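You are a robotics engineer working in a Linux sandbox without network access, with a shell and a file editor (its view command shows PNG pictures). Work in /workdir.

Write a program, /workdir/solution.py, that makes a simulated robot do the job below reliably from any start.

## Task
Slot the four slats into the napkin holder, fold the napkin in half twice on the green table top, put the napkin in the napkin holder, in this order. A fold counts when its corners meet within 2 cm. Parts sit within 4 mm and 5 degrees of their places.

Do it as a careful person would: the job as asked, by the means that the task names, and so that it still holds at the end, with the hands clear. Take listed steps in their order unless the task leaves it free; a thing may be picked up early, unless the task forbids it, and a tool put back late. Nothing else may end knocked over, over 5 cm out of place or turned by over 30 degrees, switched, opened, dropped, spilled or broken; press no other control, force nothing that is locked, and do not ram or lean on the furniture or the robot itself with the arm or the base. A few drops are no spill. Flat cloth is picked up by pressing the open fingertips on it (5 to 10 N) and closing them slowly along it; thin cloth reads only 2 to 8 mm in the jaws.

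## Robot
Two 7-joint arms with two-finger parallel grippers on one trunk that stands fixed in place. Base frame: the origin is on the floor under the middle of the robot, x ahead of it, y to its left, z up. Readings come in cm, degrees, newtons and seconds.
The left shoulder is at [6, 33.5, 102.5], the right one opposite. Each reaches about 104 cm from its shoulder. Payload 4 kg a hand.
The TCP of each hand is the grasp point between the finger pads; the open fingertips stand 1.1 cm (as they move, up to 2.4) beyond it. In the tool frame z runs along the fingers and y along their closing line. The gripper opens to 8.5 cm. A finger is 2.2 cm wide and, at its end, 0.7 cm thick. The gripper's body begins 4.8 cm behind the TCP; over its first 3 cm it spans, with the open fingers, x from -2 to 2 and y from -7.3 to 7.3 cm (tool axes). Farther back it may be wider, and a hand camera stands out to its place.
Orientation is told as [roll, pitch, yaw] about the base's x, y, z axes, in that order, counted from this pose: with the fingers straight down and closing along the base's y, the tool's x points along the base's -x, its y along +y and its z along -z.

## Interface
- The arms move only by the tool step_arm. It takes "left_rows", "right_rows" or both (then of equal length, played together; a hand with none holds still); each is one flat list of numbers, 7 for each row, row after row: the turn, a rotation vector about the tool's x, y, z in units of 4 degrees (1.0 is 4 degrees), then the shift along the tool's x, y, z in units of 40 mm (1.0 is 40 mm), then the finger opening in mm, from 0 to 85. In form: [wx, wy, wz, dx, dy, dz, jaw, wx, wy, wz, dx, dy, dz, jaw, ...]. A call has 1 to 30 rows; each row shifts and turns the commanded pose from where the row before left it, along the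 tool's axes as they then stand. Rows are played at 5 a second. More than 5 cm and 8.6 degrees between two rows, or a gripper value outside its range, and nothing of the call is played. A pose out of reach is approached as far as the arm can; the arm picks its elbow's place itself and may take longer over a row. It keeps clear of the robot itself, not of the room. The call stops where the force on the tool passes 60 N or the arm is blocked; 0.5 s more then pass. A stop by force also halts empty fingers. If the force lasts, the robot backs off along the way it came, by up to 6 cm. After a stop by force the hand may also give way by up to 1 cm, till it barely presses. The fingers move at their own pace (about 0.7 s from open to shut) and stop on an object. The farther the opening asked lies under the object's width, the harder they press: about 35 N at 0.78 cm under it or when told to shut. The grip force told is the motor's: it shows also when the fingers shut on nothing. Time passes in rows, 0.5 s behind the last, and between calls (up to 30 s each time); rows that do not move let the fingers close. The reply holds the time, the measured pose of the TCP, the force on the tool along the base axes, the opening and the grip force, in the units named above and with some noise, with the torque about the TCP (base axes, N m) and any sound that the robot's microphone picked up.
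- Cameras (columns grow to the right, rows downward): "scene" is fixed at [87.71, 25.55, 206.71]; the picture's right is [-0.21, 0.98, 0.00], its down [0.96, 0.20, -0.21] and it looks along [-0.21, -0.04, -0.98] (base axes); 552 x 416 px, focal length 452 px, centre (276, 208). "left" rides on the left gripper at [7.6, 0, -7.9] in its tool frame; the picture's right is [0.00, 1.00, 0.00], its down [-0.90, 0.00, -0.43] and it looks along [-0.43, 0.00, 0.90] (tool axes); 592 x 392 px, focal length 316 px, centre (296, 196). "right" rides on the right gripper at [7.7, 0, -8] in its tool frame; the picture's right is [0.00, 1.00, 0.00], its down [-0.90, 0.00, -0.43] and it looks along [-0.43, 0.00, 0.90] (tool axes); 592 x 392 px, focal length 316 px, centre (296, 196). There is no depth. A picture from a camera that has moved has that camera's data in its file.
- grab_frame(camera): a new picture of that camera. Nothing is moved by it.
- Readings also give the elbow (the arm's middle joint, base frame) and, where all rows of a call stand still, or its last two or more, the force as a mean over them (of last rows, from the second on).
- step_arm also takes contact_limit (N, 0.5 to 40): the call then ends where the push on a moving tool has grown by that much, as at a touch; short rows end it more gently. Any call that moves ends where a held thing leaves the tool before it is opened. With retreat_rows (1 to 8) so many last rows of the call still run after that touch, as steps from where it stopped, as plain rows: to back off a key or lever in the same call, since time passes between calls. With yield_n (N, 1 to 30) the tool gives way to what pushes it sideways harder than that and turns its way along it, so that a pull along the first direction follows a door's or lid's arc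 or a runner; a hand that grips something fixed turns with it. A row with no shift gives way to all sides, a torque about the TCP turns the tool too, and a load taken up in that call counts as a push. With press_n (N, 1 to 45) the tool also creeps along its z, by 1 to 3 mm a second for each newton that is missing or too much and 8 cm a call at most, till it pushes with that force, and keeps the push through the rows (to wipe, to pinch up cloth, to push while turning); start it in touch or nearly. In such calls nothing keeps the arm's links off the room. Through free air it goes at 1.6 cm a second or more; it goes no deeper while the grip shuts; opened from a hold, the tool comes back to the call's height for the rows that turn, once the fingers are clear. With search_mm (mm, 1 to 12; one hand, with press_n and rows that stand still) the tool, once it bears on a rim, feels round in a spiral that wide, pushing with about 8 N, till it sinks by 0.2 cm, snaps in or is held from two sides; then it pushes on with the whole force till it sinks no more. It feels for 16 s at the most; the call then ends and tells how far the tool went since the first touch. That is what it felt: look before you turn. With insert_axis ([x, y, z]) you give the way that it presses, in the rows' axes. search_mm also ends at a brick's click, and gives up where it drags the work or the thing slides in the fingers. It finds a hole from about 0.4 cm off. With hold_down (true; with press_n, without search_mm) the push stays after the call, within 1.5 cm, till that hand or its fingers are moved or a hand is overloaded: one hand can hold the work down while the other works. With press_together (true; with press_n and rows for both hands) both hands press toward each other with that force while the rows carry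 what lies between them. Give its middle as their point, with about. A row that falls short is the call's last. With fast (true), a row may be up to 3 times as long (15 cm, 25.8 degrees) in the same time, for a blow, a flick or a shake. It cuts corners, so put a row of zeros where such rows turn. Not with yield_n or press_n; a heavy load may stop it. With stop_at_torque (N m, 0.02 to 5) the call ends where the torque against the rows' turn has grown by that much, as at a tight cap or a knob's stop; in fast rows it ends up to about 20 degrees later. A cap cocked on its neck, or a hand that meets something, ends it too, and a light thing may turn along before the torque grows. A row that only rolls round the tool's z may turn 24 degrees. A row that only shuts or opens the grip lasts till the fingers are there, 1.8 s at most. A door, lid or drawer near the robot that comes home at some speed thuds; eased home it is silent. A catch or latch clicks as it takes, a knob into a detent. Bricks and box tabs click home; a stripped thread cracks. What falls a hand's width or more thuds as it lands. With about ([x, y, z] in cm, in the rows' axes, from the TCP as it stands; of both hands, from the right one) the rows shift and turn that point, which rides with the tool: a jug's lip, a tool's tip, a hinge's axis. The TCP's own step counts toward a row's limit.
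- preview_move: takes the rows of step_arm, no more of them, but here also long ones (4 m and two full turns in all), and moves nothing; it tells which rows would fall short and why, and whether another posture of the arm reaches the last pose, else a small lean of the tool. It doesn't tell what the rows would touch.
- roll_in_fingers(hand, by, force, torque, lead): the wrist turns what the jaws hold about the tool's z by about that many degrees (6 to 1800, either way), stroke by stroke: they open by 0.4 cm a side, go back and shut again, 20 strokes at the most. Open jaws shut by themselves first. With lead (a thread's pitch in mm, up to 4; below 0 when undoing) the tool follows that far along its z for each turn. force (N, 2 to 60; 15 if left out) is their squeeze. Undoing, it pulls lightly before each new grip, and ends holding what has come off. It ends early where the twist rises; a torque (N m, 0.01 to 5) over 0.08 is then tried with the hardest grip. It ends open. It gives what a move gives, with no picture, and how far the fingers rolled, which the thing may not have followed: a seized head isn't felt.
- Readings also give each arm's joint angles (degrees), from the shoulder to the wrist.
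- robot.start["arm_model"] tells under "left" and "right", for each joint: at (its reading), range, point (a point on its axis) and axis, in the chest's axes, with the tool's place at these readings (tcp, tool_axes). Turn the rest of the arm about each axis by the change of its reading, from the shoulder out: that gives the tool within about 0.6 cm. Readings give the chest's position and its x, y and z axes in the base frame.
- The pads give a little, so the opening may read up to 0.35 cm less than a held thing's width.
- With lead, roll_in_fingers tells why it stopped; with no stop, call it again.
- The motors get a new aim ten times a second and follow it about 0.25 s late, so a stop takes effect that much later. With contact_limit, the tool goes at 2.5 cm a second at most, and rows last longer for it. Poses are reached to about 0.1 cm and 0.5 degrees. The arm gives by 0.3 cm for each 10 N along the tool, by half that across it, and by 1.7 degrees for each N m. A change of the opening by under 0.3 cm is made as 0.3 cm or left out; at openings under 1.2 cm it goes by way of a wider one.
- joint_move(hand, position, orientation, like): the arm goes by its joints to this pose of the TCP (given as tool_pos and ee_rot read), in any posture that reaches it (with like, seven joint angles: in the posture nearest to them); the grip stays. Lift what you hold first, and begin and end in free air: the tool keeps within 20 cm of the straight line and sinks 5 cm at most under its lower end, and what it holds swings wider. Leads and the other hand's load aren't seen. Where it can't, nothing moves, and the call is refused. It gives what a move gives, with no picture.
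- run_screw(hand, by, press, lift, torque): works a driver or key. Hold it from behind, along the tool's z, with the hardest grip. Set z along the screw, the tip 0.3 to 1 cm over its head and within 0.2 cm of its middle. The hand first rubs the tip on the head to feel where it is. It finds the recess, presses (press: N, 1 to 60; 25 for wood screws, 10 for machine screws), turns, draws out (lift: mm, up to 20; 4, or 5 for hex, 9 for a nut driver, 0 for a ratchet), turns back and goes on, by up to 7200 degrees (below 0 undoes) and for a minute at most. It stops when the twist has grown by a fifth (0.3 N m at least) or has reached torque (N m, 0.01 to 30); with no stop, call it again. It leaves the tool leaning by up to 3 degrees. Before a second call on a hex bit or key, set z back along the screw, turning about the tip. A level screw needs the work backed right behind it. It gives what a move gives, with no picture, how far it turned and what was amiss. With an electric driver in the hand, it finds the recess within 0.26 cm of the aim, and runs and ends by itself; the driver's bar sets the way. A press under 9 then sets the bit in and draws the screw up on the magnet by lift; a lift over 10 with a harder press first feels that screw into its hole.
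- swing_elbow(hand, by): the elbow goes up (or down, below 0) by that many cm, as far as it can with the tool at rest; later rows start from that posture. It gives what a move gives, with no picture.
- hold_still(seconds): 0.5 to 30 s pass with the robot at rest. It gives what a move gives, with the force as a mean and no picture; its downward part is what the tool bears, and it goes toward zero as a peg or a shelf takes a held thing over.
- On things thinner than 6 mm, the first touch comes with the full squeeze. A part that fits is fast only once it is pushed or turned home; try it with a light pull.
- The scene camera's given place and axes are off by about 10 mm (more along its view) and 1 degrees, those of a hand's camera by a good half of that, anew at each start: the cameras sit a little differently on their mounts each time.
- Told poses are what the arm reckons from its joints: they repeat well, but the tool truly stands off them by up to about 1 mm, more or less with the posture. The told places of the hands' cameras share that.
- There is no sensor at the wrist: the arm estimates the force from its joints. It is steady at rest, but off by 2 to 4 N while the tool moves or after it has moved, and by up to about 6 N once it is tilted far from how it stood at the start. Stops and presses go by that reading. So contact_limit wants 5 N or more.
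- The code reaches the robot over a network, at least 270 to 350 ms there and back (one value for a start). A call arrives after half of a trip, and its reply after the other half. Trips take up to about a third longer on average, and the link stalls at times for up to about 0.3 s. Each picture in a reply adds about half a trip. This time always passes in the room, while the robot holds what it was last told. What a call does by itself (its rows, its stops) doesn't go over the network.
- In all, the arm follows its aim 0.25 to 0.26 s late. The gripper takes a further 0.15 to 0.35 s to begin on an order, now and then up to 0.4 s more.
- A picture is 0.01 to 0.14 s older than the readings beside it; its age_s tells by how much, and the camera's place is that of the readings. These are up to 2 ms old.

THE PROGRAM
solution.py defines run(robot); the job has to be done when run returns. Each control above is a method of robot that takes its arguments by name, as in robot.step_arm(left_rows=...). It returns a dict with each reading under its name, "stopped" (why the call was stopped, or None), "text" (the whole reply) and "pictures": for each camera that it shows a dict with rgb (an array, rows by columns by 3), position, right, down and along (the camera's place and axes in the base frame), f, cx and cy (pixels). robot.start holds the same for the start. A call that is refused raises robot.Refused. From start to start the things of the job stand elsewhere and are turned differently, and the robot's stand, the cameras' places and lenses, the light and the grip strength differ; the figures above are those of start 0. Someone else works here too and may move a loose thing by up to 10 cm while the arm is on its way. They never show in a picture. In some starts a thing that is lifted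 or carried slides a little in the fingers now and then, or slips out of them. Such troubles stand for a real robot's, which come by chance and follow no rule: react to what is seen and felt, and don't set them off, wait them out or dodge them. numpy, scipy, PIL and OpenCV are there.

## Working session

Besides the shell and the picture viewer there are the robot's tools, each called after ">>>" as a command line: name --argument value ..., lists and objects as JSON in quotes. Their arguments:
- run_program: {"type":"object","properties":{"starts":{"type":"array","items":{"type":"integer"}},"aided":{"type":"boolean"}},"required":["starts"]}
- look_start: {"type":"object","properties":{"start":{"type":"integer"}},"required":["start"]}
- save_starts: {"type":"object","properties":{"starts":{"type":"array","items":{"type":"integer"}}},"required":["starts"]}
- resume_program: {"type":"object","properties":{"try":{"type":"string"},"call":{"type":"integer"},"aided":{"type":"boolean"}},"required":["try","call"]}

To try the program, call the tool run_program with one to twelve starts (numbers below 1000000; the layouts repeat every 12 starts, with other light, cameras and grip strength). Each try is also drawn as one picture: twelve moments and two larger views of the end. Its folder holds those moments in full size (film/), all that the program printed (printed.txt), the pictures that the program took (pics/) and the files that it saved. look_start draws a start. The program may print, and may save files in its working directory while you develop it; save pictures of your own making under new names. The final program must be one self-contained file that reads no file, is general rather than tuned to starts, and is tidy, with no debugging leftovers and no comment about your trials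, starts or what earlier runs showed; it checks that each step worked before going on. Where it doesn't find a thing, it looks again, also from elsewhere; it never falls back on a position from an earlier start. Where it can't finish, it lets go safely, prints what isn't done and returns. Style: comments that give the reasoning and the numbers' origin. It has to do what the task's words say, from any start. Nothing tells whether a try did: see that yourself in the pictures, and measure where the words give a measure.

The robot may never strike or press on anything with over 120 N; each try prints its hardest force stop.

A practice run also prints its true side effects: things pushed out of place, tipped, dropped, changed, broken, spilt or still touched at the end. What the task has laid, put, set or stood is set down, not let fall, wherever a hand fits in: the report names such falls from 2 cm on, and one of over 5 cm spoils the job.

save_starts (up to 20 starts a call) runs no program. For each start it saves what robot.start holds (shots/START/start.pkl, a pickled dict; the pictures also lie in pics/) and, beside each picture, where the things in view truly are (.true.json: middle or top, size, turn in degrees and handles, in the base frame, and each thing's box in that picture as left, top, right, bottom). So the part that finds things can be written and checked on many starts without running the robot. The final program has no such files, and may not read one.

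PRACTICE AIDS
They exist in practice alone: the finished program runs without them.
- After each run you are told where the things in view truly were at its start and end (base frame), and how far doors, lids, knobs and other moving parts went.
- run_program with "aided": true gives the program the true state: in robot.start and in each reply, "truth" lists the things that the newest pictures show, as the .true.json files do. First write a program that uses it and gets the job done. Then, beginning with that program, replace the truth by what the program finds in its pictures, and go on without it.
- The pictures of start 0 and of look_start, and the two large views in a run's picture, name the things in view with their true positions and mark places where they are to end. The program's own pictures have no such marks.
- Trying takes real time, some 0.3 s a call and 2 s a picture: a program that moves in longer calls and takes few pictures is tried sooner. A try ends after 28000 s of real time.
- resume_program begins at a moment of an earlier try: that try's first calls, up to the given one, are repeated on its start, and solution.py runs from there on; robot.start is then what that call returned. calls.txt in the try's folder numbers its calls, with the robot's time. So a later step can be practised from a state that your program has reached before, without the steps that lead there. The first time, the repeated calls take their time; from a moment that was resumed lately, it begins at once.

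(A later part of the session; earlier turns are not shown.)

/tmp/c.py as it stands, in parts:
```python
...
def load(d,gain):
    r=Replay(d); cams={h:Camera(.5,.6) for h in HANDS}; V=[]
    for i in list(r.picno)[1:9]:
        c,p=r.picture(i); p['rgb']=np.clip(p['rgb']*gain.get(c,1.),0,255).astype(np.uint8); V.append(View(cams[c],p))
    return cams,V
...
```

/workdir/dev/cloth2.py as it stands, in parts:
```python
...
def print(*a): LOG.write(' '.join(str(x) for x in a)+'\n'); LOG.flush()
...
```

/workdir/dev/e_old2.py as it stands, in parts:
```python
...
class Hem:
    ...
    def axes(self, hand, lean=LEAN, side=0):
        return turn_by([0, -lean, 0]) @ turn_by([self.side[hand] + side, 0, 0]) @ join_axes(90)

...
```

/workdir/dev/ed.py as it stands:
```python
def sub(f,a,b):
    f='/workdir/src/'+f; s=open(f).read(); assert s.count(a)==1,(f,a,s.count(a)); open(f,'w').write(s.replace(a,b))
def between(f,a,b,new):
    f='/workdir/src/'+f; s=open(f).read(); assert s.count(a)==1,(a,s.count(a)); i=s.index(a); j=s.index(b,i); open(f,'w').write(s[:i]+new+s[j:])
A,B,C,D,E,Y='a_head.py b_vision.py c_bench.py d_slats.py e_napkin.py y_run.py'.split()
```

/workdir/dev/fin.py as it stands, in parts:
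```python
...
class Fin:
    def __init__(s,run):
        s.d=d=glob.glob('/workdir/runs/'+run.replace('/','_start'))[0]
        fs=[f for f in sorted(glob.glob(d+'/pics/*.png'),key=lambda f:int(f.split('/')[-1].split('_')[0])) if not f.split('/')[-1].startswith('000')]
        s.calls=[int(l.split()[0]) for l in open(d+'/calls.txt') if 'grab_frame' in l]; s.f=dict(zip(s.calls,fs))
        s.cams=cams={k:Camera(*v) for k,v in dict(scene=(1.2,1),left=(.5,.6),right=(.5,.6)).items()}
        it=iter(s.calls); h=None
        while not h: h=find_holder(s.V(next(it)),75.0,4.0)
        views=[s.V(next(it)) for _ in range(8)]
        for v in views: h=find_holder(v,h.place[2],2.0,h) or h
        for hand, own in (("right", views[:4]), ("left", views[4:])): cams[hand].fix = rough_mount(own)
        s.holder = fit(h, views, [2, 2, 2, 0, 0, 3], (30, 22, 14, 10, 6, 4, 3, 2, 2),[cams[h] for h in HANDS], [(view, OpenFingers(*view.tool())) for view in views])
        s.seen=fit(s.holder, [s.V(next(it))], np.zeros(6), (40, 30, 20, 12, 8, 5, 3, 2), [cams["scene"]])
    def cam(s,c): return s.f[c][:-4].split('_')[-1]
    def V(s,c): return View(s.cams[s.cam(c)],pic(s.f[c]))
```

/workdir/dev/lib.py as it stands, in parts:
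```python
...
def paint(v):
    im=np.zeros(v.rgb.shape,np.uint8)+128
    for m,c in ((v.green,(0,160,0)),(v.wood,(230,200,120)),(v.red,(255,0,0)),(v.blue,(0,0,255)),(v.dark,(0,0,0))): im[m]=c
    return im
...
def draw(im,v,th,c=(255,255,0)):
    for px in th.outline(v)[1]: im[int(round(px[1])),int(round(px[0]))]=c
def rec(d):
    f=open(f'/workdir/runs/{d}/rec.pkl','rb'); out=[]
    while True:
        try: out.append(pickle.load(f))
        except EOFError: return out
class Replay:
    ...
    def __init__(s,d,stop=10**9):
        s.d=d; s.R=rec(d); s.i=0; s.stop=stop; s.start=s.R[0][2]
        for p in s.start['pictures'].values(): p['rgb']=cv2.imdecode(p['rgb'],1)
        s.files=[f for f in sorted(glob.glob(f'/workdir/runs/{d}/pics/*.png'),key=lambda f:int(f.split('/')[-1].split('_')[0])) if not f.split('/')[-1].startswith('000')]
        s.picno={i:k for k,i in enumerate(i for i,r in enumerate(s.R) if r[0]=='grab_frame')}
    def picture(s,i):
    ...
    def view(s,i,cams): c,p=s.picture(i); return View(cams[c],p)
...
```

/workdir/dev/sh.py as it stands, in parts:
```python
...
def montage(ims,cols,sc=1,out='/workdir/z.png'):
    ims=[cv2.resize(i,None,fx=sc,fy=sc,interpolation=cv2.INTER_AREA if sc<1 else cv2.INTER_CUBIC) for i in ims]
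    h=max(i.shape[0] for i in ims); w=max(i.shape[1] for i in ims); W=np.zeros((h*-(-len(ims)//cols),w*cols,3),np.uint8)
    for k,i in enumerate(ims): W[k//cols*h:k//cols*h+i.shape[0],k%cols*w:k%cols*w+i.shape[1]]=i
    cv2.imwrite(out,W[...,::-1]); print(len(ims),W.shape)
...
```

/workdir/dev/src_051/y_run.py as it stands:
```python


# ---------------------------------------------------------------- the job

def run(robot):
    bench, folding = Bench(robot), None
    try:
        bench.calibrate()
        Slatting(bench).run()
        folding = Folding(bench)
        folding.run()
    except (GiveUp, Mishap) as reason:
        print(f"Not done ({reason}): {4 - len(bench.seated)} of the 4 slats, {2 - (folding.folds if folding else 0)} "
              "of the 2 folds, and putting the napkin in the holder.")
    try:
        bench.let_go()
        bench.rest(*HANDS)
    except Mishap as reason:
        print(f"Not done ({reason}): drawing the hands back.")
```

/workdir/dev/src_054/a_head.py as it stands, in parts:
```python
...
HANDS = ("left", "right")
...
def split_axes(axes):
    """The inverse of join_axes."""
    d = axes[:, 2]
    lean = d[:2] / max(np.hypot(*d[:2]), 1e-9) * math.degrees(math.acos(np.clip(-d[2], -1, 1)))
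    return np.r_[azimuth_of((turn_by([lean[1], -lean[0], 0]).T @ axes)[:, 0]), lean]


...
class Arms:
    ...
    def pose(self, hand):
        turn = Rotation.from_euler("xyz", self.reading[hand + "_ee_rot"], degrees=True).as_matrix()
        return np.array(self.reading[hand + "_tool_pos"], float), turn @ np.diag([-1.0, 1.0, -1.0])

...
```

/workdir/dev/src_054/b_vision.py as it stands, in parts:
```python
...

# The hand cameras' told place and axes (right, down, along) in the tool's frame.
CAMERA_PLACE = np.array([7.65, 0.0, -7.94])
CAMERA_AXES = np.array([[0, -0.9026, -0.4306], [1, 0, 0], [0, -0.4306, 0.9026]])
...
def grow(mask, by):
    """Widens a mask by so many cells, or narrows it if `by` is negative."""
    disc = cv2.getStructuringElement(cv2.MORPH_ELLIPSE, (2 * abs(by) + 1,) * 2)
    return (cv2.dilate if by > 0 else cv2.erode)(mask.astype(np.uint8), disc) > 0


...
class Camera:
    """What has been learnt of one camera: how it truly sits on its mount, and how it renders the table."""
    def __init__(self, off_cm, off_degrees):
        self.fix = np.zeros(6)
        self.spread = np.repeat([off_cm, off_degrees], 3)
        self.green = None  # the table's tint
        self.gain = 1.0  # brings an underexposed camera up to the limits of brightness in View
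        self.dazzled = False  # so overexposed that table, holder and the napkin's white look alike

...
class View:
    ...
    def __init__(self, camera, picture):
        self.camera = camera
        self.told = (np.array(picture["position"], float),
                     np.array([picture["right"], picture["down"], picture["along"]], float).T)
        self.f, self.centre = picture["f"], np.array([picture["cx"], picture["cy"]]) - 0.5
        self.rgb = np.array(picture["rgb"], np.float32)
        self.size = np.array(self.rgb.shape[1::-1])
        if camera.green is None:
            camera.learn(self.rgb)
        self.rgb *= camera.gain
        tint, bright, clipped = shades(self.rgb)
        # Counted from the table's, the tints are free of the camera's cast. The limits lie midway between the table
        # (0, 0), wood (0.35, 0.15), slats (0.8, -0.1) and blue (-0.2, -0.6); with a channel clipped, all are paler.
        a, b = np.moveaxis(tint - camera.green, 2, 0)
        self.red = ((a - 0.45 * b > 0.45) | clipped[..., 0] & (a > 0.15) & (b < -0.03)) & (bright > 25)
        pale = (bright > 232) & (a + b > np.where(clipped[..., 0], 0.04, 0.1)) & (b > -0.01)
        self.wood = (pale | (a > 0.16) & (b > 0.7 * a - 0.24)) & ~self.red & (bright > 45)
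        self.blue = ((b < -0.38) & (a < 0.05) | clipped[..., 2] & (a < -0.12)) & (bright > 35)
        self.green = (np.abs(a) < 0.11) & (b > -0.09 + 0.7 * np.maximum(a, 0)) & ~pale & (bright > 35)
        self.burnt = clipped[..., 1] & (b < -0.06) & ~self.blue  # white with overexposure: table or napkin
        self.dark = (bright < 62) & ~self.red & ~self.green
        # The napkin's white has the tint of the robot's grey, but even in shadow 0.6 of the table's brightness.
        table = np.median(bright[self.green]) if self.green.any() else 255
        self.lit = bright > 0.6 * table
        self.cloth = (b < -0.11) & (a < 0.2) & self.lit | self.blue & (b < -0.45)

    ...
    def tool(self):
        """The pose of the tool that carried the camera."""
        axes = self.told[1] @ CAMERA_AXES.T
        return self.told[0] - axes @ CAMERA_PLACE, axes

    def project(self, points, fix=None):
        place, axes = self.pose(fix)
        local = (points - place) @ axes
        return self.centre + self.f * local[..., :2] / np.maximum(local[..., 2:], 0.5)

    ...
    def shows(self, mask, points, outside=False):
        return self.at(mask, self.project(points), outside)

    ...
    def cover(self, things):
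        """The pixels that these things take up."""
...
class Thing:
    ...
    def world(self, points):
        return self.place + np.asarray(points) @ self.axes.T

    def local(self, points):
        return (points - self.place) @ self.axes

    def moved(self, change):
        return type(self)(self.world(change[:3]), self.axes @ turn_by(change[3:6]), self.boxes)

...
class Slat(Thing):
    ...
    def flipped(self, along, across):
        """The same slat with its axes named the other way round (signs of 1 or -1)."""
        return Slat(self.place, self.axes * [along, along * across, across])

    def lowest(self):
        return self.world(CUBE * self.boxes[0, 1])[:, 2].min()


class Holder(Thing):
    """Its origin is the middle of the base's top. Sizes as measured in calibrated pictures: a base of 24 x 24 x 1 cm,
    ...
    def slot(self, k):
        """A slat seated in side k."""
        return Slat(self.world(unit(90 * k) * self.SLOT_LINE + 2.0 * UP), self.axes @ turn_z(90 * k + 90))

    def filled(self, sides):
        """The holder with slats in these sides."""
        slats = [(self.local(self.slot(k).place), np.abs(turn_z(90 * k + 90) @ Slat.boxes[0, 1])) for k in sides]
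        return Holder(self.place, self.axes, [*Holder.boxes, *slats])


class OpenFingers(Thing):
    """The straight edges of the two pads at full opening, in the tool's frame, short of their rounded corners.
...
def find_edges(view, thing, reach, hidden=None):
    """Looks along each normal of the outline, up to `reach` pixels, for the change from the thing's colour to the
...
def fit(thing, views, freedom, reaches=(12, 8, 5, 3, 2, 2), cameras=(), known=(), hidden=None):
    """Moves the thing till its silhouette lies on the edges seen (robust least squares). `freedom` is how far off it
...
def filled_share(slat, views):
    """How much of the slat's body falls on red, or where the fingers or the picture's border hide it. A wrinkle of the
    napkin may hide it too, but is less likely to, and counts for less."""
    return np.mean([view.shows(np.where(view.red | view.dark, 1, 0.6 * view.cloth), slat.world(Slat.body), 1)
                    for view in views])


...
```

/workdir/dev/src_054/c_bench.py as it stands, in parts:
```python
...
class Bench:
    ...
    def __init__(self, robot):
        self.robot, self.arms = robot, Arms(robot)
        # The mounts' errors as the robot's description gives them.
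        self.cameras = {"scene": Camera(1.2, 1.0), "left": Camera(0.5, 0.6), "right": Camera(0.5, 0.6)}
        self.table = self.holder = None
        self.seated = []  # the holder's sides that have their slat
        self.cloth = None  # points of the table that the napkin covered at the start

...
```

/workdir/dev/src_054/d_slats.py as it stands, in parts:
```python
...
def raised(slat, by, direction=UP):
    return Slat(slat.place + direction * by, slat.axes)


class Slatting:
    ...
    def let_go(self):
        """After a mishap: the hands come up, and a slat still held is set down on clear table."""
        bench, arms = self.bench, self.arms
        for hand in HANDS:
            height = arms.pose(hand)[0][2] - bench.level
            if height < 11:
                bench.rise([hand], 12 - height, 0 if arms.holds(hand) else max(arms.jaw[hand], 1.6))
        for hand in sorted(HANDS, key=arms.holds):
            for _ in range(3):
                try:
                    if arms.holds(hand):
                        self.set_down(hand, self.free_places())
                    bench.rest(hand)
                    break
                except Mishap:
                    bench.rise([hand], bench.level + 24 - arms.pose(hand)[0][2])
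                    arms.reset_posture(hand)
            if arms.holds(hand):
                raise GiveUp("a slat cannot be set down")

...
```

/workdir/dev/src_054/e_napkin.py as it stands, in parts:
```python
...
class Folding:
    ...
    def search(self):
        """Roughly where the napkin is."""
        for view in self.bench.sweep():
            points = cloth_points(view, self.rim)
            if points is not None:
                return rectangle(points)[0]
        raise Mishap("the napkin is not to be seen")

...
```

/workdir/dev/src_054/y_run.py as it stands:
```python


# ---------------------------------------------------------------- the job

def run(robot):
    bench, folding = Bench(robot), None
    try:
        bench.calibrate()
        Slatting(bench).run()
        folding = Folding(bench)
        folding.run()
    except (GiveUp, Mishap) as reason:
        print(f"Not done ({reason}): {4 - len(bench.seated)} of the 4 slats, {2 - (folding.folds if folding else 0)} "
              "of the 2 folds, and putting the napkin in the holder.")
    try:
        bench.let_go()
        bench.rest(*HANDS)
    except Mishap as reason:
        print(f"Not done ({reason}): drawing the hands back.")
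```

View /workdir/z.png

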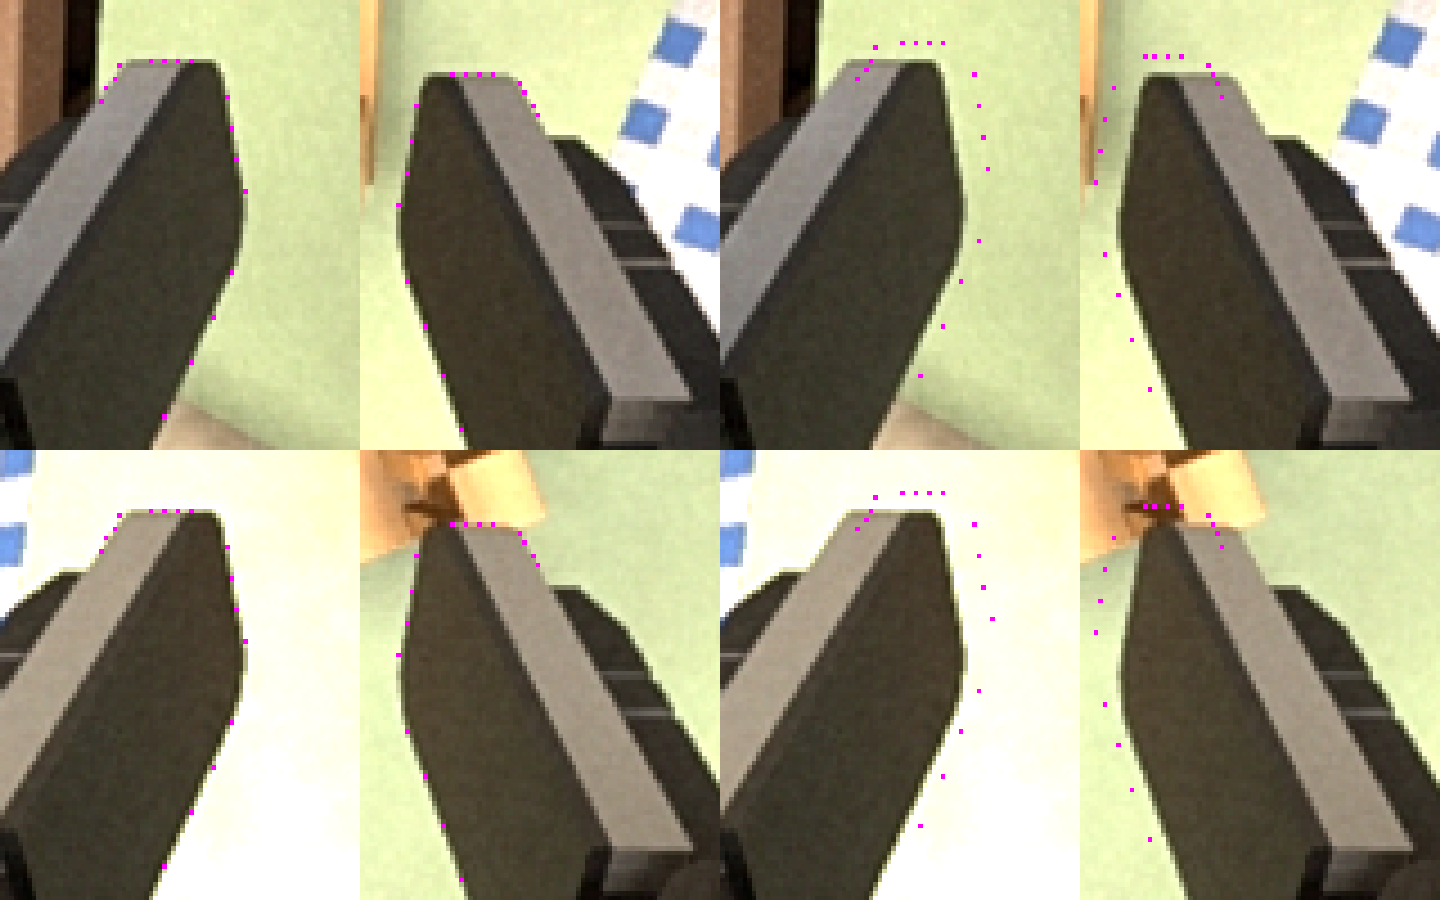

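```bash
cd /workdir; export OMP_NUM_THREADS=1 OPENBLAS_NUM_THREADS=1; cat > /tmp/f.py <<'E'
exec(open('/workdir/dev/fin.py').read())
from scipy.optimize import least_squares
def go(run):
    F=Fin(run); k=next(i for i,c in enumerate(F.calls[1:],1) if F.cam(c)=='left')-4; views=[F.V(c) for c in F.calls[k:k+8]]; cams=F.cams
    h=F.holder; x=np.r_[np.zeros(6),cams['left'].fix,cams['right'].fix,0,0]; f0=views[0].f,views[4].f
    def setx(x):
        cams['left'].fix,cams['right'].fix=x[6:12],x[12:18]
        for i,v in enumerate(views): v.f=f0[i//4]*(1+x[19-i//4]/100)
        return h.moved(x[:6]*[1,1,1,0,0,1])
    for reach in (5,4,3,2,2):
        hh=setx(x); M=[(v,None,find_edges(v,hh,reach)) for v in views]+[(v,t,find_edges(v,t,reach)) for v in views for t in [OpenFingers(*v.tool())]]
        def res(x):
            hh=setx(x); return np.concatenate([((v.project((t or hh).world(p))*n).sum(1)-e)*(3 if t else 1) for v,t,(p,n,e,_) in M]+[x*.01])
        r=least_squares(res,x,loss='cauchy',max_nfev=8); x=r.x
    hh=setx(x); print(run,f0,'z %.2f -> %.2f'%(h.place[2],hh.place[2]),'along',x[[8,14]],'df% left,right',x[18:],'med',round(np.median(np.abs(r.fun)),2),flush=True)
for run in sys.argv[1:]: go(run)
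E
python /tmp/f.py 054/309 054/307 054/300 054/301 054/302 054/303 & python /tmp/f.py 054/304 054/305 054/306 054/308 054/311; wait; python - <<'E'
import json,glob,collections
for c in ('left','right','scene'): print(c,collections.Counter(json.load(open(f))['f'] for f in glob.glob(f'/workdir/shots/*/pics/000_{c}.json')).most_common(8))
E
```

```text
054/304 (316.3, 316.3) z 75.05 -> 75.20 along [ 0.11 -0.32] df% left,right [-0.85 -0.56] med 0.32
054/309 (316.3, 316.3) z 74.74 -> 74.72 along [-1.28  0.34] df% left,right [-2.64  1.53] med 0.39
054/305 (316.3, 316.3) z 75.00 -> 74.68 along [-0.5  -0.89] df% left,right [1.34 1.6 ] med 0.33
054/307 (316.3, 316.3) z 75.03 -> 74.98 along [0.23 0.53] df% left,right [0.17 0.27] med 0.3
054/306 (316.3, 316.3) z 75.05 -> 74.73 along [ 0.94 -0.07] df% left,right [1.29 1.76] med 0.42
054/300 (316.3, 316.3) z 75.00 -> 74.43 along [-0.39  0.64] df% left,right [2.52 2.64] med 0.65
054/308 (316.3, 316.3) z 75.00 -> 74.58 along [-0.82 -0.41] df% left,right [1.64 2.12] med 0.36
054/301 (316.3, 316.3) z 75.05 -> 74.90 along [-1.05 -1.05] df% left,right [0.39 0.95] med 0.17
054/311 (316.3, 316.3) z 75.03 -> 74.63 along [-0.62 -0.64] df% left,right [1.7  2.01] med 0.47
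054/302 (316.3, 316.3) z 75.07 -> 75.06 along [ 0.68 -0.08] df% left,right [-0.15  0.25] med 0.42
054/303 (316.3, 316.3) z 75.00 -> 74.73 along [-1.49  0.3 ] df% left,right [1.17 1.64] med 0.38
left [(316.3, 172)]
right [(316.3, 172)]
scene [(448.4, 2), (459.1, 2), (338.4, 2), (377.6, 2), (304.8, 1), (321.9, 1), (431.6, 1), (449.0, 1)]
```

```bash
cd /workdir; export OMP_NUM_THREADS=1 OPENBLAS_NUM_THREADS=1; ls runs | cut -c1-3 | uniq -c | tail -28 | tr '\n' ' '; grep -m3 -i -E "calib|holder" runs/052_start110/log.txt | cut -c1-250; grep -n -i "calib" dev/z_dev.py | head
```

```text
      3 019       4 020       2 021       3 022       5 023       4 024       4 025       4 026       4 027       6 028      12 029      12 030       1 031       1 032       1 033      12 034       1 035       1 036       1 037      12 038      12 039      12 040      12 041      12 042      12 051      12 052      12 053      12 054    0    0.0 > calibrate
   0    0.0   > search_holder
  30   73.5 < calibrate None cpu3.1
39:    if who in ('close_on', 'seat', 'calibrate', 'inspect_holder'): log('fit', r, 'd', thing.local(r.place))
71:_trace(Bench, 'search_holder', 'calibrate', 'inspect_holder')
```

```bash
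cd /workdir; export OMP_NUM_THREADS=1 OPENBLAS_NUM_THREADS=1; grep -B12 "< calibrate" runs/052_start110/log.txt | head -14 | cut -c1-220; for d in runs/0[2-5]*; do [ -f $d/log.txt ] && grep -B14 -m1 "< calibrate" $d/log.txt | grep -m1 " fit " | sed "s|^|${d#runs/} |"; done > /tmp/cal.txt; wc -l /tmp/cal.txt; head -3 /tmp/cal.txt | cut -c1-250
```

```text
  28   67.6   fit H[67.84, -7.42, 74.96] y-1.12 s[0.1, 0.28, 0.15, 0.31, 0.98, 0.85, 0.97, 0.9, 0.41, 0.28, 0.22, 0.53, 0.5, 0.47, 0.62, 0.44] d [0.08, 1.4, 1.29]
  29   73.5   mv 17 l[38.69,55.42,99.25][50,0,0] F[0.1,0.1,-1.0] w8.53 j[-10,67,-4]
  30   73.5   pic scene na[67.8,-7.4,76.1]89.0/0 si[63.6,58.1,76.6]-122.0/0 si[66.5,56.3,76.6]-122.0/0 si[69.4,54.5,76.6]-122.0/0 si[72.3,52.7,76.6]-122.0/0 N[[60.6,43.4,74.1],[58.9,11.1,74.1],[91.1,8.8,74.1],[92.9,41.1,
  30   73.5   fit H[67.84, -7.42, 74.96] y-1.12 s[0.95] d [0.0, 0.0, 0.0]
  30   73.5   fit H[67.73, -7.46, 74.97] y-1.10 s[0.13] d [-0.11, -0.04, 0.01]
  30   73.5   fit H[67.77, -7.45, 75.01] y-1.12 s[0.31] d [-0.07, -0.03, 0.05]
  30   73.5   fit H[67.8, -7.38, 74.97] y-1.12 s[0.18] d [-0.04, 0.04, 0.01]
  30   73.5   fit H[67.79, -7.45, 75.01] y-1.11 s[0.32] d [-0.05, -0.03, 0.05]
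  30   73.5   fit H[67.84, -7.38, 74.93] y-1.12 s[0.99] d [-0.0, 0.04, -0.03]
  30   73.5   fit H[67.89, -7.41, 74.93] y-1.10 s[0.86] d [0.05, 0.01, -0.04]
  30   73.5   fit H[67.87, -7.43, 74.99] y-1.13 s[0.97] d [0.03, -0.01, 0.03]
  30   73.5   fit H[67.82, -7.44, 74.98] y-1.15 s[0.91] d [-0.02, -0.02, 0.02]
  30   73.5 < calibrate None cpu3.1
165 /tmp/cal.txt
020_start24   29   68.5   fit H[66.44, -10.33, 74.99] y16.86 s[0.95, 0.97, 0.98, 0.89, 0.94, 0.92, 0.99, 0.96, 0.81, 0.56, 0.59, 0.56, 0.81, 0.59, 0.53, 0.62] d [0.14, -0.26, 0.39]
020_start26   28   65.4   fit H[67.78, -7.48, 75.03] y-1.12 s[0.97, 0.89, 0.98, 0.94, 0.93, 0.96, 0.97, 0.97, 0.66, 0.72, 0.56, 0.66, 0.47, 0.53, 0.75, 0.72] d [-0.2, 0.3, -1.32]
020_start28   29   66.2   fit H[71.26, -13.04, 75.06] y34.41 s[0.95, 0.98, 0.98, 0.98, 0.98, 0.99, 0.99, 0.97, 0.69, 0.97, 0.72, 0.84, 0.44, 0.78, 0.72, 0.88] d [0.38, -0.12, -0.46]
```

```bash
cd /workdir; export OMP_NUM_THREADS=1 OPENBLAS_NUM_THREADS=1; python - <<'E'
import re,numpy as np
R=[(l.split()[0],float(re.search(r'H\[[^,]+, [^,]+, ([\d.]+)\]',l)[1])) for l in open('/tmp/cal.txt') if 'H[' in l]
z=np.array([r[1] for r in R]); print(len(z),len({r[0][4:] for r in R}),np.percentile(z,[0,2,10,50,90,98,100])); print([r for r in R if abs(r[1]-75.02)>.09])
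E
cat > /tmp/f2.py <<'E'
exec(open('/workdir/dev/fin.py').read())
from scipy.optimize import least_squares
for run in sys.argv[1:]:
    F=Fin(run); cams=F.cams
    for hand,calls in (('right',F.calls[1:5]),('left',F.calls[5:9])):
        views=[F.V(c) for c in calls]
        h=fit(F.holder,views,[2,2,2,0,0,3],(10,6,4,3,2,2),[cams[hand]],[(v,OpenFingers(*v.tool())) for v in views])
        print(run,hand,h.place,h.support[:4],cams[hand].fix)
        for v in views:
            g=fit(h,[v],[1,1,1,0,0,1],(5,3,2)); print('    ',v.pose()[0],g.place,g.support)
E
python /tmp/f2.py 054/309 054/303
```

```text
165 73 [74.78   74.8812 74.974  75.05   75.11   75.17   75.18  ]
[('022_start12', 75.18), ('024_start12', 75.17), ('025_start12', 75.18), ('026_start12', 75.17), ('027_start12', 75.17), ('028_start12', 75.18), ('030_start32', 74.91), ('034_start32', 74.87), ('038_start32', 74.87), ('042_start12', 75.17), ('042_start18', 75.11), ('051_start164', 75.13), ('051_start18', 75.11), ('051_start184', 74.78), ('052_start108', 75.11), ('052_start109', 75.11), ('052_start113', 75.11), ('052_start114', 75.17), ('052_start135', 74.81), ('052_start160', 75.11), ('052_start164', 75.14), ('053_start109', 75.11), ('053_start113', 75.11), ('053_start114', 75.16), ('053_start164', 75.13)]
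054/309 right [ 72.47 -11.77  75.09] [0.95 0.98 0.98 0.96] [ 0.29 -0.4   0.5   0.01  0.4   0.26]
     [ 60.91 -16.48 112.97] [ 72.43 -11.8   75.09] [0.95]
     [ 72.89 -12.26 108.08] [ 72.5  -11.79  75.11] [0.98]
     [ 72.16 -12.46 117.04] [ 72.48 -11.75  75.14] [0.99]
     [ 65.62 -13.66 107.4 ] [ 72.46 -11.76  75.09] [0.97]
054/309 left [ 72.49 -11.84  74.2 ] [0.85 0.91 0.95 0.85] [ 0.35 -0.06 -1.6   0.01 -0.01 -0.73]
     [ 57.05  -0.48 111.28] [ 72.56 -12.01  74.13] [0.98]
     [ 71.07 -11.41 106.46] [ 72.4  -11.85  74.14] [0.91]
     [ 70.27 -10.45 115.13] [ 72.49 -11.79  74.16] [0.96]
     [ 61.54  -3.76 103.43] [ 72.62 -11.86  74.12] [0.99]
054/303 right [73.15 -8.41 75.11] [0.95 0.91 0.99 0.97] [ 1.11  0.03  0.47  0.24 -0.25  0.09]
     [ 57.73 -12.26 113.43] [73.09 -8.45 75.17] [0.96]
     [ 73.78  -9.76 107.98] [73.19 -8.42 75.13] [0.9]
     [ 72.15  -9.47 117.09] [73.15 -8.41 75.11] [0.99]
     [ 63.75 -10.82 106.57] [73.13 -8.39 75.12] [0.98]
054/303 left [73.13 -8.26 74.99] [0.98 0.97 0.99 0.9 ] [-0.7  -0.05 -1.34 -0.03  0.38  0.33]
     [ 57.52   1.33 112.71] [73.15 -8.26 74.98] [0.98]
     [ 72.33  -6.85 107.93] [73.13 -8.25 75.01] [0.97]
     [ 72.7   -7.64 116.93] [73.15 -8.28 75.  ] [0.99]
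     [ 60.64  -0.93 104.77] [73.1  -8.24 74.99] [0.91]
```

>>> save_starts --starts '[309,310]'

```text
shots/309: start.pkl, pics/000_scene.true.json, pics/000_right.true.json, pics/000_left.true.json
shots/310: start.pkl, pics/000_scene.true.json, pics/000_right.true.json, pics/000_left.true.json
```

```bash
cd /workdir; export OMP_NUM_THREADS=1 OPENBLAS_NUM_THREADS=1; cat > /tmp/cp.py <<'E'
exec(open('/workdir/dev/lib.py').read())
R=[]
for f in glob.glob('/workdir/shots/*/start.pkl'):
    s=pickle.load(open(f,'rb'))
    for h in HANDS:
        ax=Rotation.from_euler("xyz", s[h + "_ee_rot"], degrees=True).as_matrix()@np.diag([-1.0, 1.0, -1.0]); p=s['pictures'][h]
        loc=(np.array(p['position'])-s[h+'_tool_pos'])@ax; A=ax.T@np.array([p['right'],p['down'],p['along']]).T
        R.append((f.split('/')[-2],h,loc,np.degrees(np.abs(A-CAMERA_AXES).max()),s[h+'_width']))
L=np.array([r[2] for r in R]); print(L.mean(0),L.std(0),L.min(0),L.max(0),max(r[3] for r in R),min(r[4] for r in R),max(r[4] for r in R))
for r in R:
    if r[0] in('309','310','184','135'): print(r)
E
python /tmp/cp.py
```

```text
[ 7.69 -0.   -7.92] [0.06 0.05 0.07] [ 7.33 -0.12 -8.01] [ 7.86  0.12 -7.1 ] 0.20313219527439313 8.5 8.53
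('184', 'left', array([ 7.62,  0.02, -7.69]), np.float64(0.14323944878270595), 8.53)
('184', 'right', array([ 7.63, -0.07, -7.95]), np.float64(0.0903199541449314), 8.53)
('310', 'left', array([ 7.71,  0.06, -7.88]), np.float64(0.040139407607856004), 8.52)
('310', 'right', array([ 7.61, -0.08, -7.94]), np.float64(0.06302535746438997), 8.52)
('135', 'left', array([ 7.56, -0.02, -7.68]), np.float64(0.11179839084607526), 8.52)
('135', 'right', array([ 7.73,  0.08, -7.97]), np.float64(0.1690605011066234), 8.52)
('309', 'left', array([ 7.33,  0.  , -7.1 ]), np.float64(0.12003708431180325), 8.53)
('309', 'right', array([ 7.65, -0.04, -7.95]), np.float64(0.13178029288008933), 8.53)
```

```bash
cd /workdir; export OMP_NUM_THREADS=1 OPENBLAS_NUM_THREADS=1; cat > /tmp/cp2.py <<'E'
exec(open('/workdir/dev/lib.py').read())
np.set_printoptions(precision=3)
def mount(s,p,h):
    ax=Rotation.from_euler("xyz", s[h + "_ee_rot"], degrees=True).as_matrix()@np.diag([-1.0, 1.0, -1.0])
    A=ax.T@np.array([p['right'],p['down'],p['along']]).T
    return np.r_[(np.array(p['position'])-s[h+'_tool_pos'])@ax,Rotation.from_matrix(CAMERA_AXES.T@A).as_rotvec(degrees=True)]
for d in ['051_start184','052_start135','042_start12','038_start32','052_start160','042_start18']:
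    R=rec(d)
    if d.endswith('184'): print([k for k in R[R.index(next(r for r in R if r[0]=='grab_frame'))][2]])
    for h in HANDS:
        M=[];M2=[]
        for i,(n,a,r) in enumerate(R):
            if n=='grab_frame' and h in r['pictures']:
                M.append(mount(R[i-1][2],r['pictures'][h],h))
                if h+'_tool_pos' in r: M2.append(mount(r,r['pictures'][h],h))
        print(d,h,'start',mount(R[0][2],R[0][2]['pictures'][h],h),'\n    prev',np.mean(M,0),np.std(M,0), *(['\n    own ',np.mean(M2,0),np.std(M2,0)] if M2 else []))
E
python /tmp/cp2.py; grep -n "CAMERA_PLACE\|CAMERA_AXES\|\.tool()" src/*
```

```text
['stopped', 'text', 'taken', 'truth', 'pictures']
051_start184 left start [ 7.62   0.023 -7.69   0.158  0.014 -0.005] 
    prev [ 7.59  -0.012 -7.705  0.029 -0.04   0.028] [0.054 0.041 0.019 0.059 0.081 0.047]
051_start184 right start [ 7.63  -0.067 -7.95   0.077  0.023  0.09 ] 
    prev [ 7.682  0.035 -7.928 -0.023 -0.027  0.036] [0.07  0.054 0.035 0.058 0.088 0.038]
052_start135 left start [ 7.56  -0.023 -7.68   0.1   -0.013 -0.113] 
    prev [ 7.561  0.011 -7.692 -0.008  0.016 -0.096] [0.04  0.029 0.022 0.055 0.058 0.036]
052_start135 right start [ 7.73   0.084 -7.97   0.031 -0.039 -0.167] 
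    prev [ 7.711 -0.033 -7.953 -0.027 -0.006 -0.098] [0.053 0.047 0.027 0.039 0.039 0.04 ]
042_start12 left start [ 7.71  -0.02  -7.92  -0.092  0.069 -0.009] 
    prev [ 7.664 -0.009 -7.933  0.026  0.017 -0.035] [0.04  0.031 0.021 0.04  0.058 0.037]
042_start12 right start [ 7.6    0.031 -7.99   0.003  0.038 -0.042] 
    prev [ 7.697 -0.013 -7.95   0.037 -0.001 -0.045] [0.042 0.058 0.017 0.049 0.051 0.034]
038_start32 left start [ 7.72   0.023 -7.95  -0.046 -0.099  0.008] 
    prev [ 7.691 -0.013 -7.926 -0.011  0.025  0.017] [0.041 0.029 0.024 0.074 0.06  0.036]
src/b_vision.py:5:CAMERA_PLACE = np.array([7.65, 0.0, -7.94])
src/b_vision.py:6:CAMERA_AXES = np.array([[0, -0.9026, -0.4306], [1, 0, 0], [0, -0.4306, 0.9026]])
src/b_vision.py:98:        axes = self.told[1] @ CAMERA_AXES.T
src/b_vision.py:99:        return self.told[0] - axes @ CAMERA_PLACE, axes
src/b_vision.py:345:        fingers = OpenFingers(*view.tool())
src/b_vision.py:500:    fingers = Thing(*view.tool(), [([0, 0, 0], [1.3, 1.5, 2.5]), ([0, 0, -3.6], [1.5, 4, 2])])
src/c_bench.py:73:            axes = np.c_[sight[:, 1], -sight[:, 0], sight[:, 2]] @ CAMERA_AXES.T
src/c_bench.py:74:            place = target - sight[:, 2] * distance - axes @ CAMERA_PLACE
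src/c_bench.py:127:                         [self.cameras[h] for h in HANDS], [(view, OpenFingers(*view.tool())) for view in views])
src/d_slats.py:18:        camera = axes @ CAMERA_PLACE
src/d_slats.py:334:        expected = grip.slat(view.tool())
src/d_slats.py:342:            self.grips[hand] = Grip.between(view.tool(), slid)
src/d_slats.py:348:        seen, slot = Grip.between(view.tool(), held), holder.slot(side).flipped(way, 1)Traceback (most recent call last):
  File "/tmp/cp2.py", line 14, in <module>
    M.append(mount(R[i-1][2],r['pictures'][h],h))
             ~~~~~^^^^^^^^^^^^^^^^^^^^^^^^^^^^^^
  File "/tmp/cp2.py", line 4, in mount
    ax=Rotation.from_euler("xyz", s[h + "_ee_rot"], degrees=True).as_matrix()@np.diag([-1.0, 1.0, -1.0])
                                  ~^^^^^^^^^^^^^^^
KeyError: 'right_ee_rot'
```

```bash
cd /workdir; export OMP_NUM_THREADS=1 OPENBLAS_NUM_THREADS=1; python - <<'E'
exec(open('dev/ed.py').read())
sub(B,'''# The hand cameras' told place and axes (right, down, along) in the tool's frame.''','''# The hand cameras' usual place and axes (right, down, along) in the tool's frame.''')
sub(B,'''        self.spread = np.repeat([off_cm, off_degrees], 3)
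''','''        self.spread = np.repeat([off_cm, off_degrees], 3)
        self.mount = CAMERA_PLACE  # of a hand camera, as it is told
''')
sub(B,'''        return self.told[0] - axes @ CAMERA_PLACE, axes''','''        return self.told[0] - axes @ self.camera.mount, axes''')
sub(B,'''        pale = (bright > 232) & (a + b > np.where(clipped[..., 0], 0.04, 0.1)) & (b > -0.01)
''','''        pale = np.where(clipped[..., 0], np.maximum(a, 0) + b > 0.04, a + b > 0.1) & (bright > 232) & (b > -0.01)
''')
sub(C,'''        self.table = self.holder = None
''','''        for hand in HANDS:
            # A camera may sit further forward along its line of sight. Across it, the readings add only their noise.
            (place, axes), along = self.arms.pose(hand), CAMERA_AXES[:, 2]
            told = (np.array(robot.start["pictures"][hand]["position"]) - place) @ axes
            self.cameras[hand].mount = CAMERA_PLACE + along * ((told - CAMERA_PLACE) @ along)
        self.table = self.holder = None
''')
E
cat > /tmp/t309.py <<'E'
exec(open('/workdir/dev/fin.py').read())
F=Fin('054/310'); print(F.holder.place,F.seen.support,F.cams['scene'].fix, F.calls[:3])
import copy
_i=Camera.__init__; n=[0]
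def init(s,*a):
    _i(s,*a); n[0]+=1
    if n[0]==2: s.mount=CAMERA_PLACE+CAMERA_AXES[:,2]*0.896
Camera.__init__=init
F=Fin('054/309'); print(F.holder.place,F.holder.support,[c.fix for c in F.cams.values()])
h=F.holder
for c in (158,189,220,251,256,287,292,323,328):
    v=F.V(c); h=fit(Holder(h.place,h.axes),[v],[1,1,0,0,0,3]); s=fit(h.slot(1),[v],[0.05,0.03,0.03,0,0,0],(3,2)); print(c,h.support,s.support)
E
sed -i 's/while not h: h=find_holder(s.V(next(it)),75.0,4.0)/while not h: h=find_holder(s.V(next(it)),75.0,4.0)\n        it=iter(s.calls[next(i for i,c in enumerate(s.calls[2:],2) if s.cam(c)=="left")-4:])/' dev/fin.py
python /tmp/t309.py; python dev/pf.py 054/307 scene 60 1100 7 215 130,110,520,330
```

```text
[71.18 -7.15 75.05] [0.68] [ 0.43 -0.05  0.23  0.15  0.74 -0.16] [3, 6, 10]
[ 72.38 -11.75  75.  ] [0.96 0.88 0.97 0.91 0.93 0.9  0.95 0.92 0.59 0.97 0.47 0.78 0.84 0.59 0.72 0.62] [array([ 0.24, -0.26,  0.4 ,  0.33,  0.62,  0.27]), array([ 0.35, -0.1 , -2.48, -0.18, -0.  , -0.75]), array([ 0.29, -0.4 ,  0.5 ,  0.01,  0.39,  0.28])]
158 [0.95] [0.89]
189 [0.78] [0.89]
220 [0.93] [0.85]
251 [0.94] [0.88]
256 [0.94] [0.88]
287 [0.95] [0.89]
292 [0.92] [0.89]
323 [0.94] [0.87]
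328 [0.94] [0.88]
27
```

View /workdir/z.png

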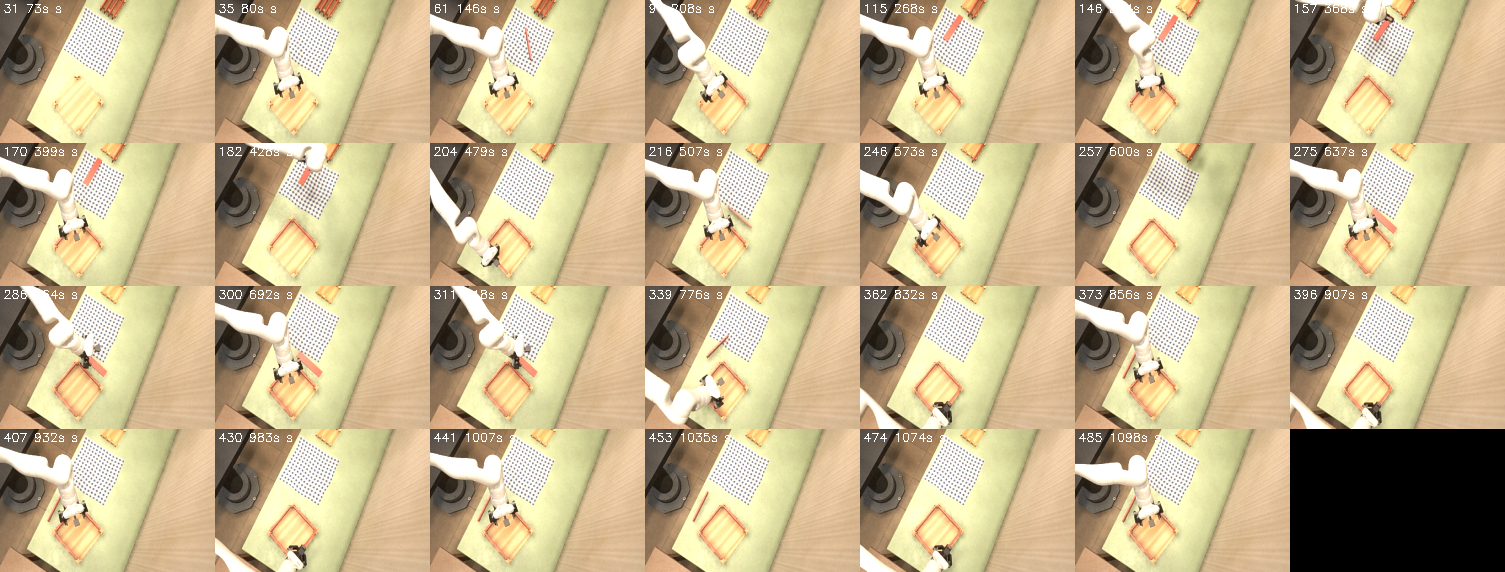

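```bash
cd /workdir; export OMP_NUM_THREADS=1 OPENBLAS_NUM_THREADS=1; python dev/pf.py 054/307 right 800 1180 6 250; sed -n '352,372p' runs/054_start307/calls.txt | tr '\n' ';'
```

```text
30
352 814.9 s step_arm;353 816.2 s hold_still;354 816.6 s grab_frame;355 818.6 s step_arm;356 821.7 s step_arm;357 823.8 s step_arm;358 826.0 s step_arm;359 829.3 s step_arm;360 830.6 s hold_still;361 830.9 s grab_frame;362 831.5 s grab_frame;363 835.3 s step_arm;364 836.9 s step_arm;365 838.9 s step_arm;366 841.0 s step_arm;367 842.2 s step_arm;368 843.6 s step_arm;369 849.3 s step_arm;370 853.2 s step_arm;371 854.6 s hold_still;372 854.9 s grab_frame;
```

View /workdir/z.png

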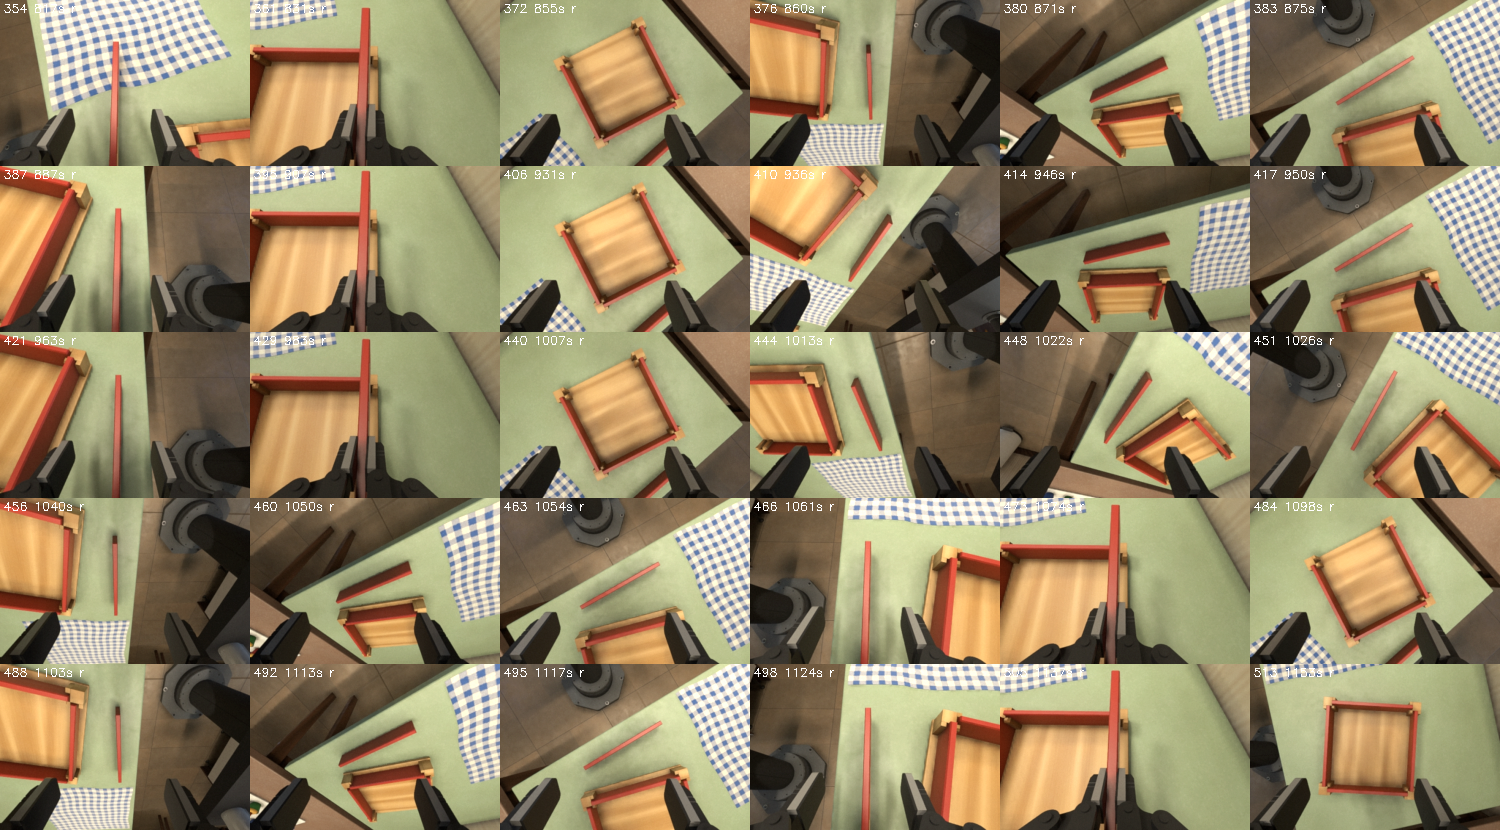

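```bash
cd /workdir; export OMP_NUM_THREADS=1 OPENBLAS_NUM_THREADS=1; cat > /tmp/t307.py <<'E'
exec(open('/workdir/dev/fin.py').read())
F=Fin('054/307'); h=F.holder; ims=[]
for ci,c in ((372,361),(372,395),(406,429),(440,473),(484,505)):
    v=F.V(ci); h=fit(h,[v],[1,1,0,0,0,3]); sl=[fit(h.slot(k),[v],[0.05,0.03,0.03,0,0,0],(3,2)) for k in range(4)]
    seated=[k for k in range(4) if sl[k].support[0]>.38 and filled_share(sl[k],[v])>.75]; h=fit(h.filled(seated),[v],[.3,.3,0,0,0,1],(4,3,2))
    k=({0,1,2,3}-set(seated)).pop(); view=F.V(c); slot=h.slot(k); slot=slot.flipped(np.sign(slot.axes[:,0]@view.tool()[1][:,0]),1)
    expected=raised(slot,h.place[2]-1+10-slot.lowest())
    held = fit(expected, [view], [0.4, 0.1, 0.3, 0, 1, 0.3], (14, 9, 5, 3, 2)); slid = fit(held, [view], [2, 0.1, 2, 0, 15, 0.5], (5, 4, 3, 3, 2))
    hidden = grow(view.cover([held]) | view.dark, 1); p,_,_,n=find_edges(view,h,8,hidden)
    print(c,seated,'runs',view.shows(view.red, held.world([10.0, 0, 2.0])),held.support,expected.local(held.place),'low',round(slid.lowest()-expected.lowest(),2),slid.support,'still',len(p),n,round(len(p)/max(n,20),2),split_axes(view.tool()[1]))
    if c in(361,505):
        im=view.rgb.clip(0,255).astype(np.uint8).copy(); q=paint(view)
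        for x in (im,q):
            draw(x,view,held,(0,255,255)); draw(x,view,h,(255,0,255))
            for px in view.project(h.world(p)): cv2.circle(x,tuple(np.rint(px).astype(int)),1,(255,255,255),-1)
        ims+=[im,q]
montage(ims,2)
E
python /tmp/t307.py
```

```text
361 [1, 2, 3] runs False [0.38] [0.09 0.16 0.09] low -1.2 [0.49] still 93 93 1.0 [75.17 11.26 42.95]
395 [1, 2, 3] runs False [0.4] [0.06 0.1  0.05] low -1.44 [0.53] still 94 94 1.0 [74.75 11.6  42.31]
429 [1, 2, 3] runs False [0.32] [-0.24  0.14 -0.12] low -1.8 [0.46] still 94 94 1.0 [75.11 11.22 42.12]
473 [1, 2, 3] runs False [0.4] [ 0.06  0.09 -0.04] low -1.4 [0.6] still 87 87 1.0 [75.11 11.36 42.75]
505 [1, 2, 3] runs False [0.34] [0.05 0.23 0.15] low -1.13 [0.58] still 94 94 1.0 [75.19 11.11 42.58]
4 (784, 1184, 3)
```

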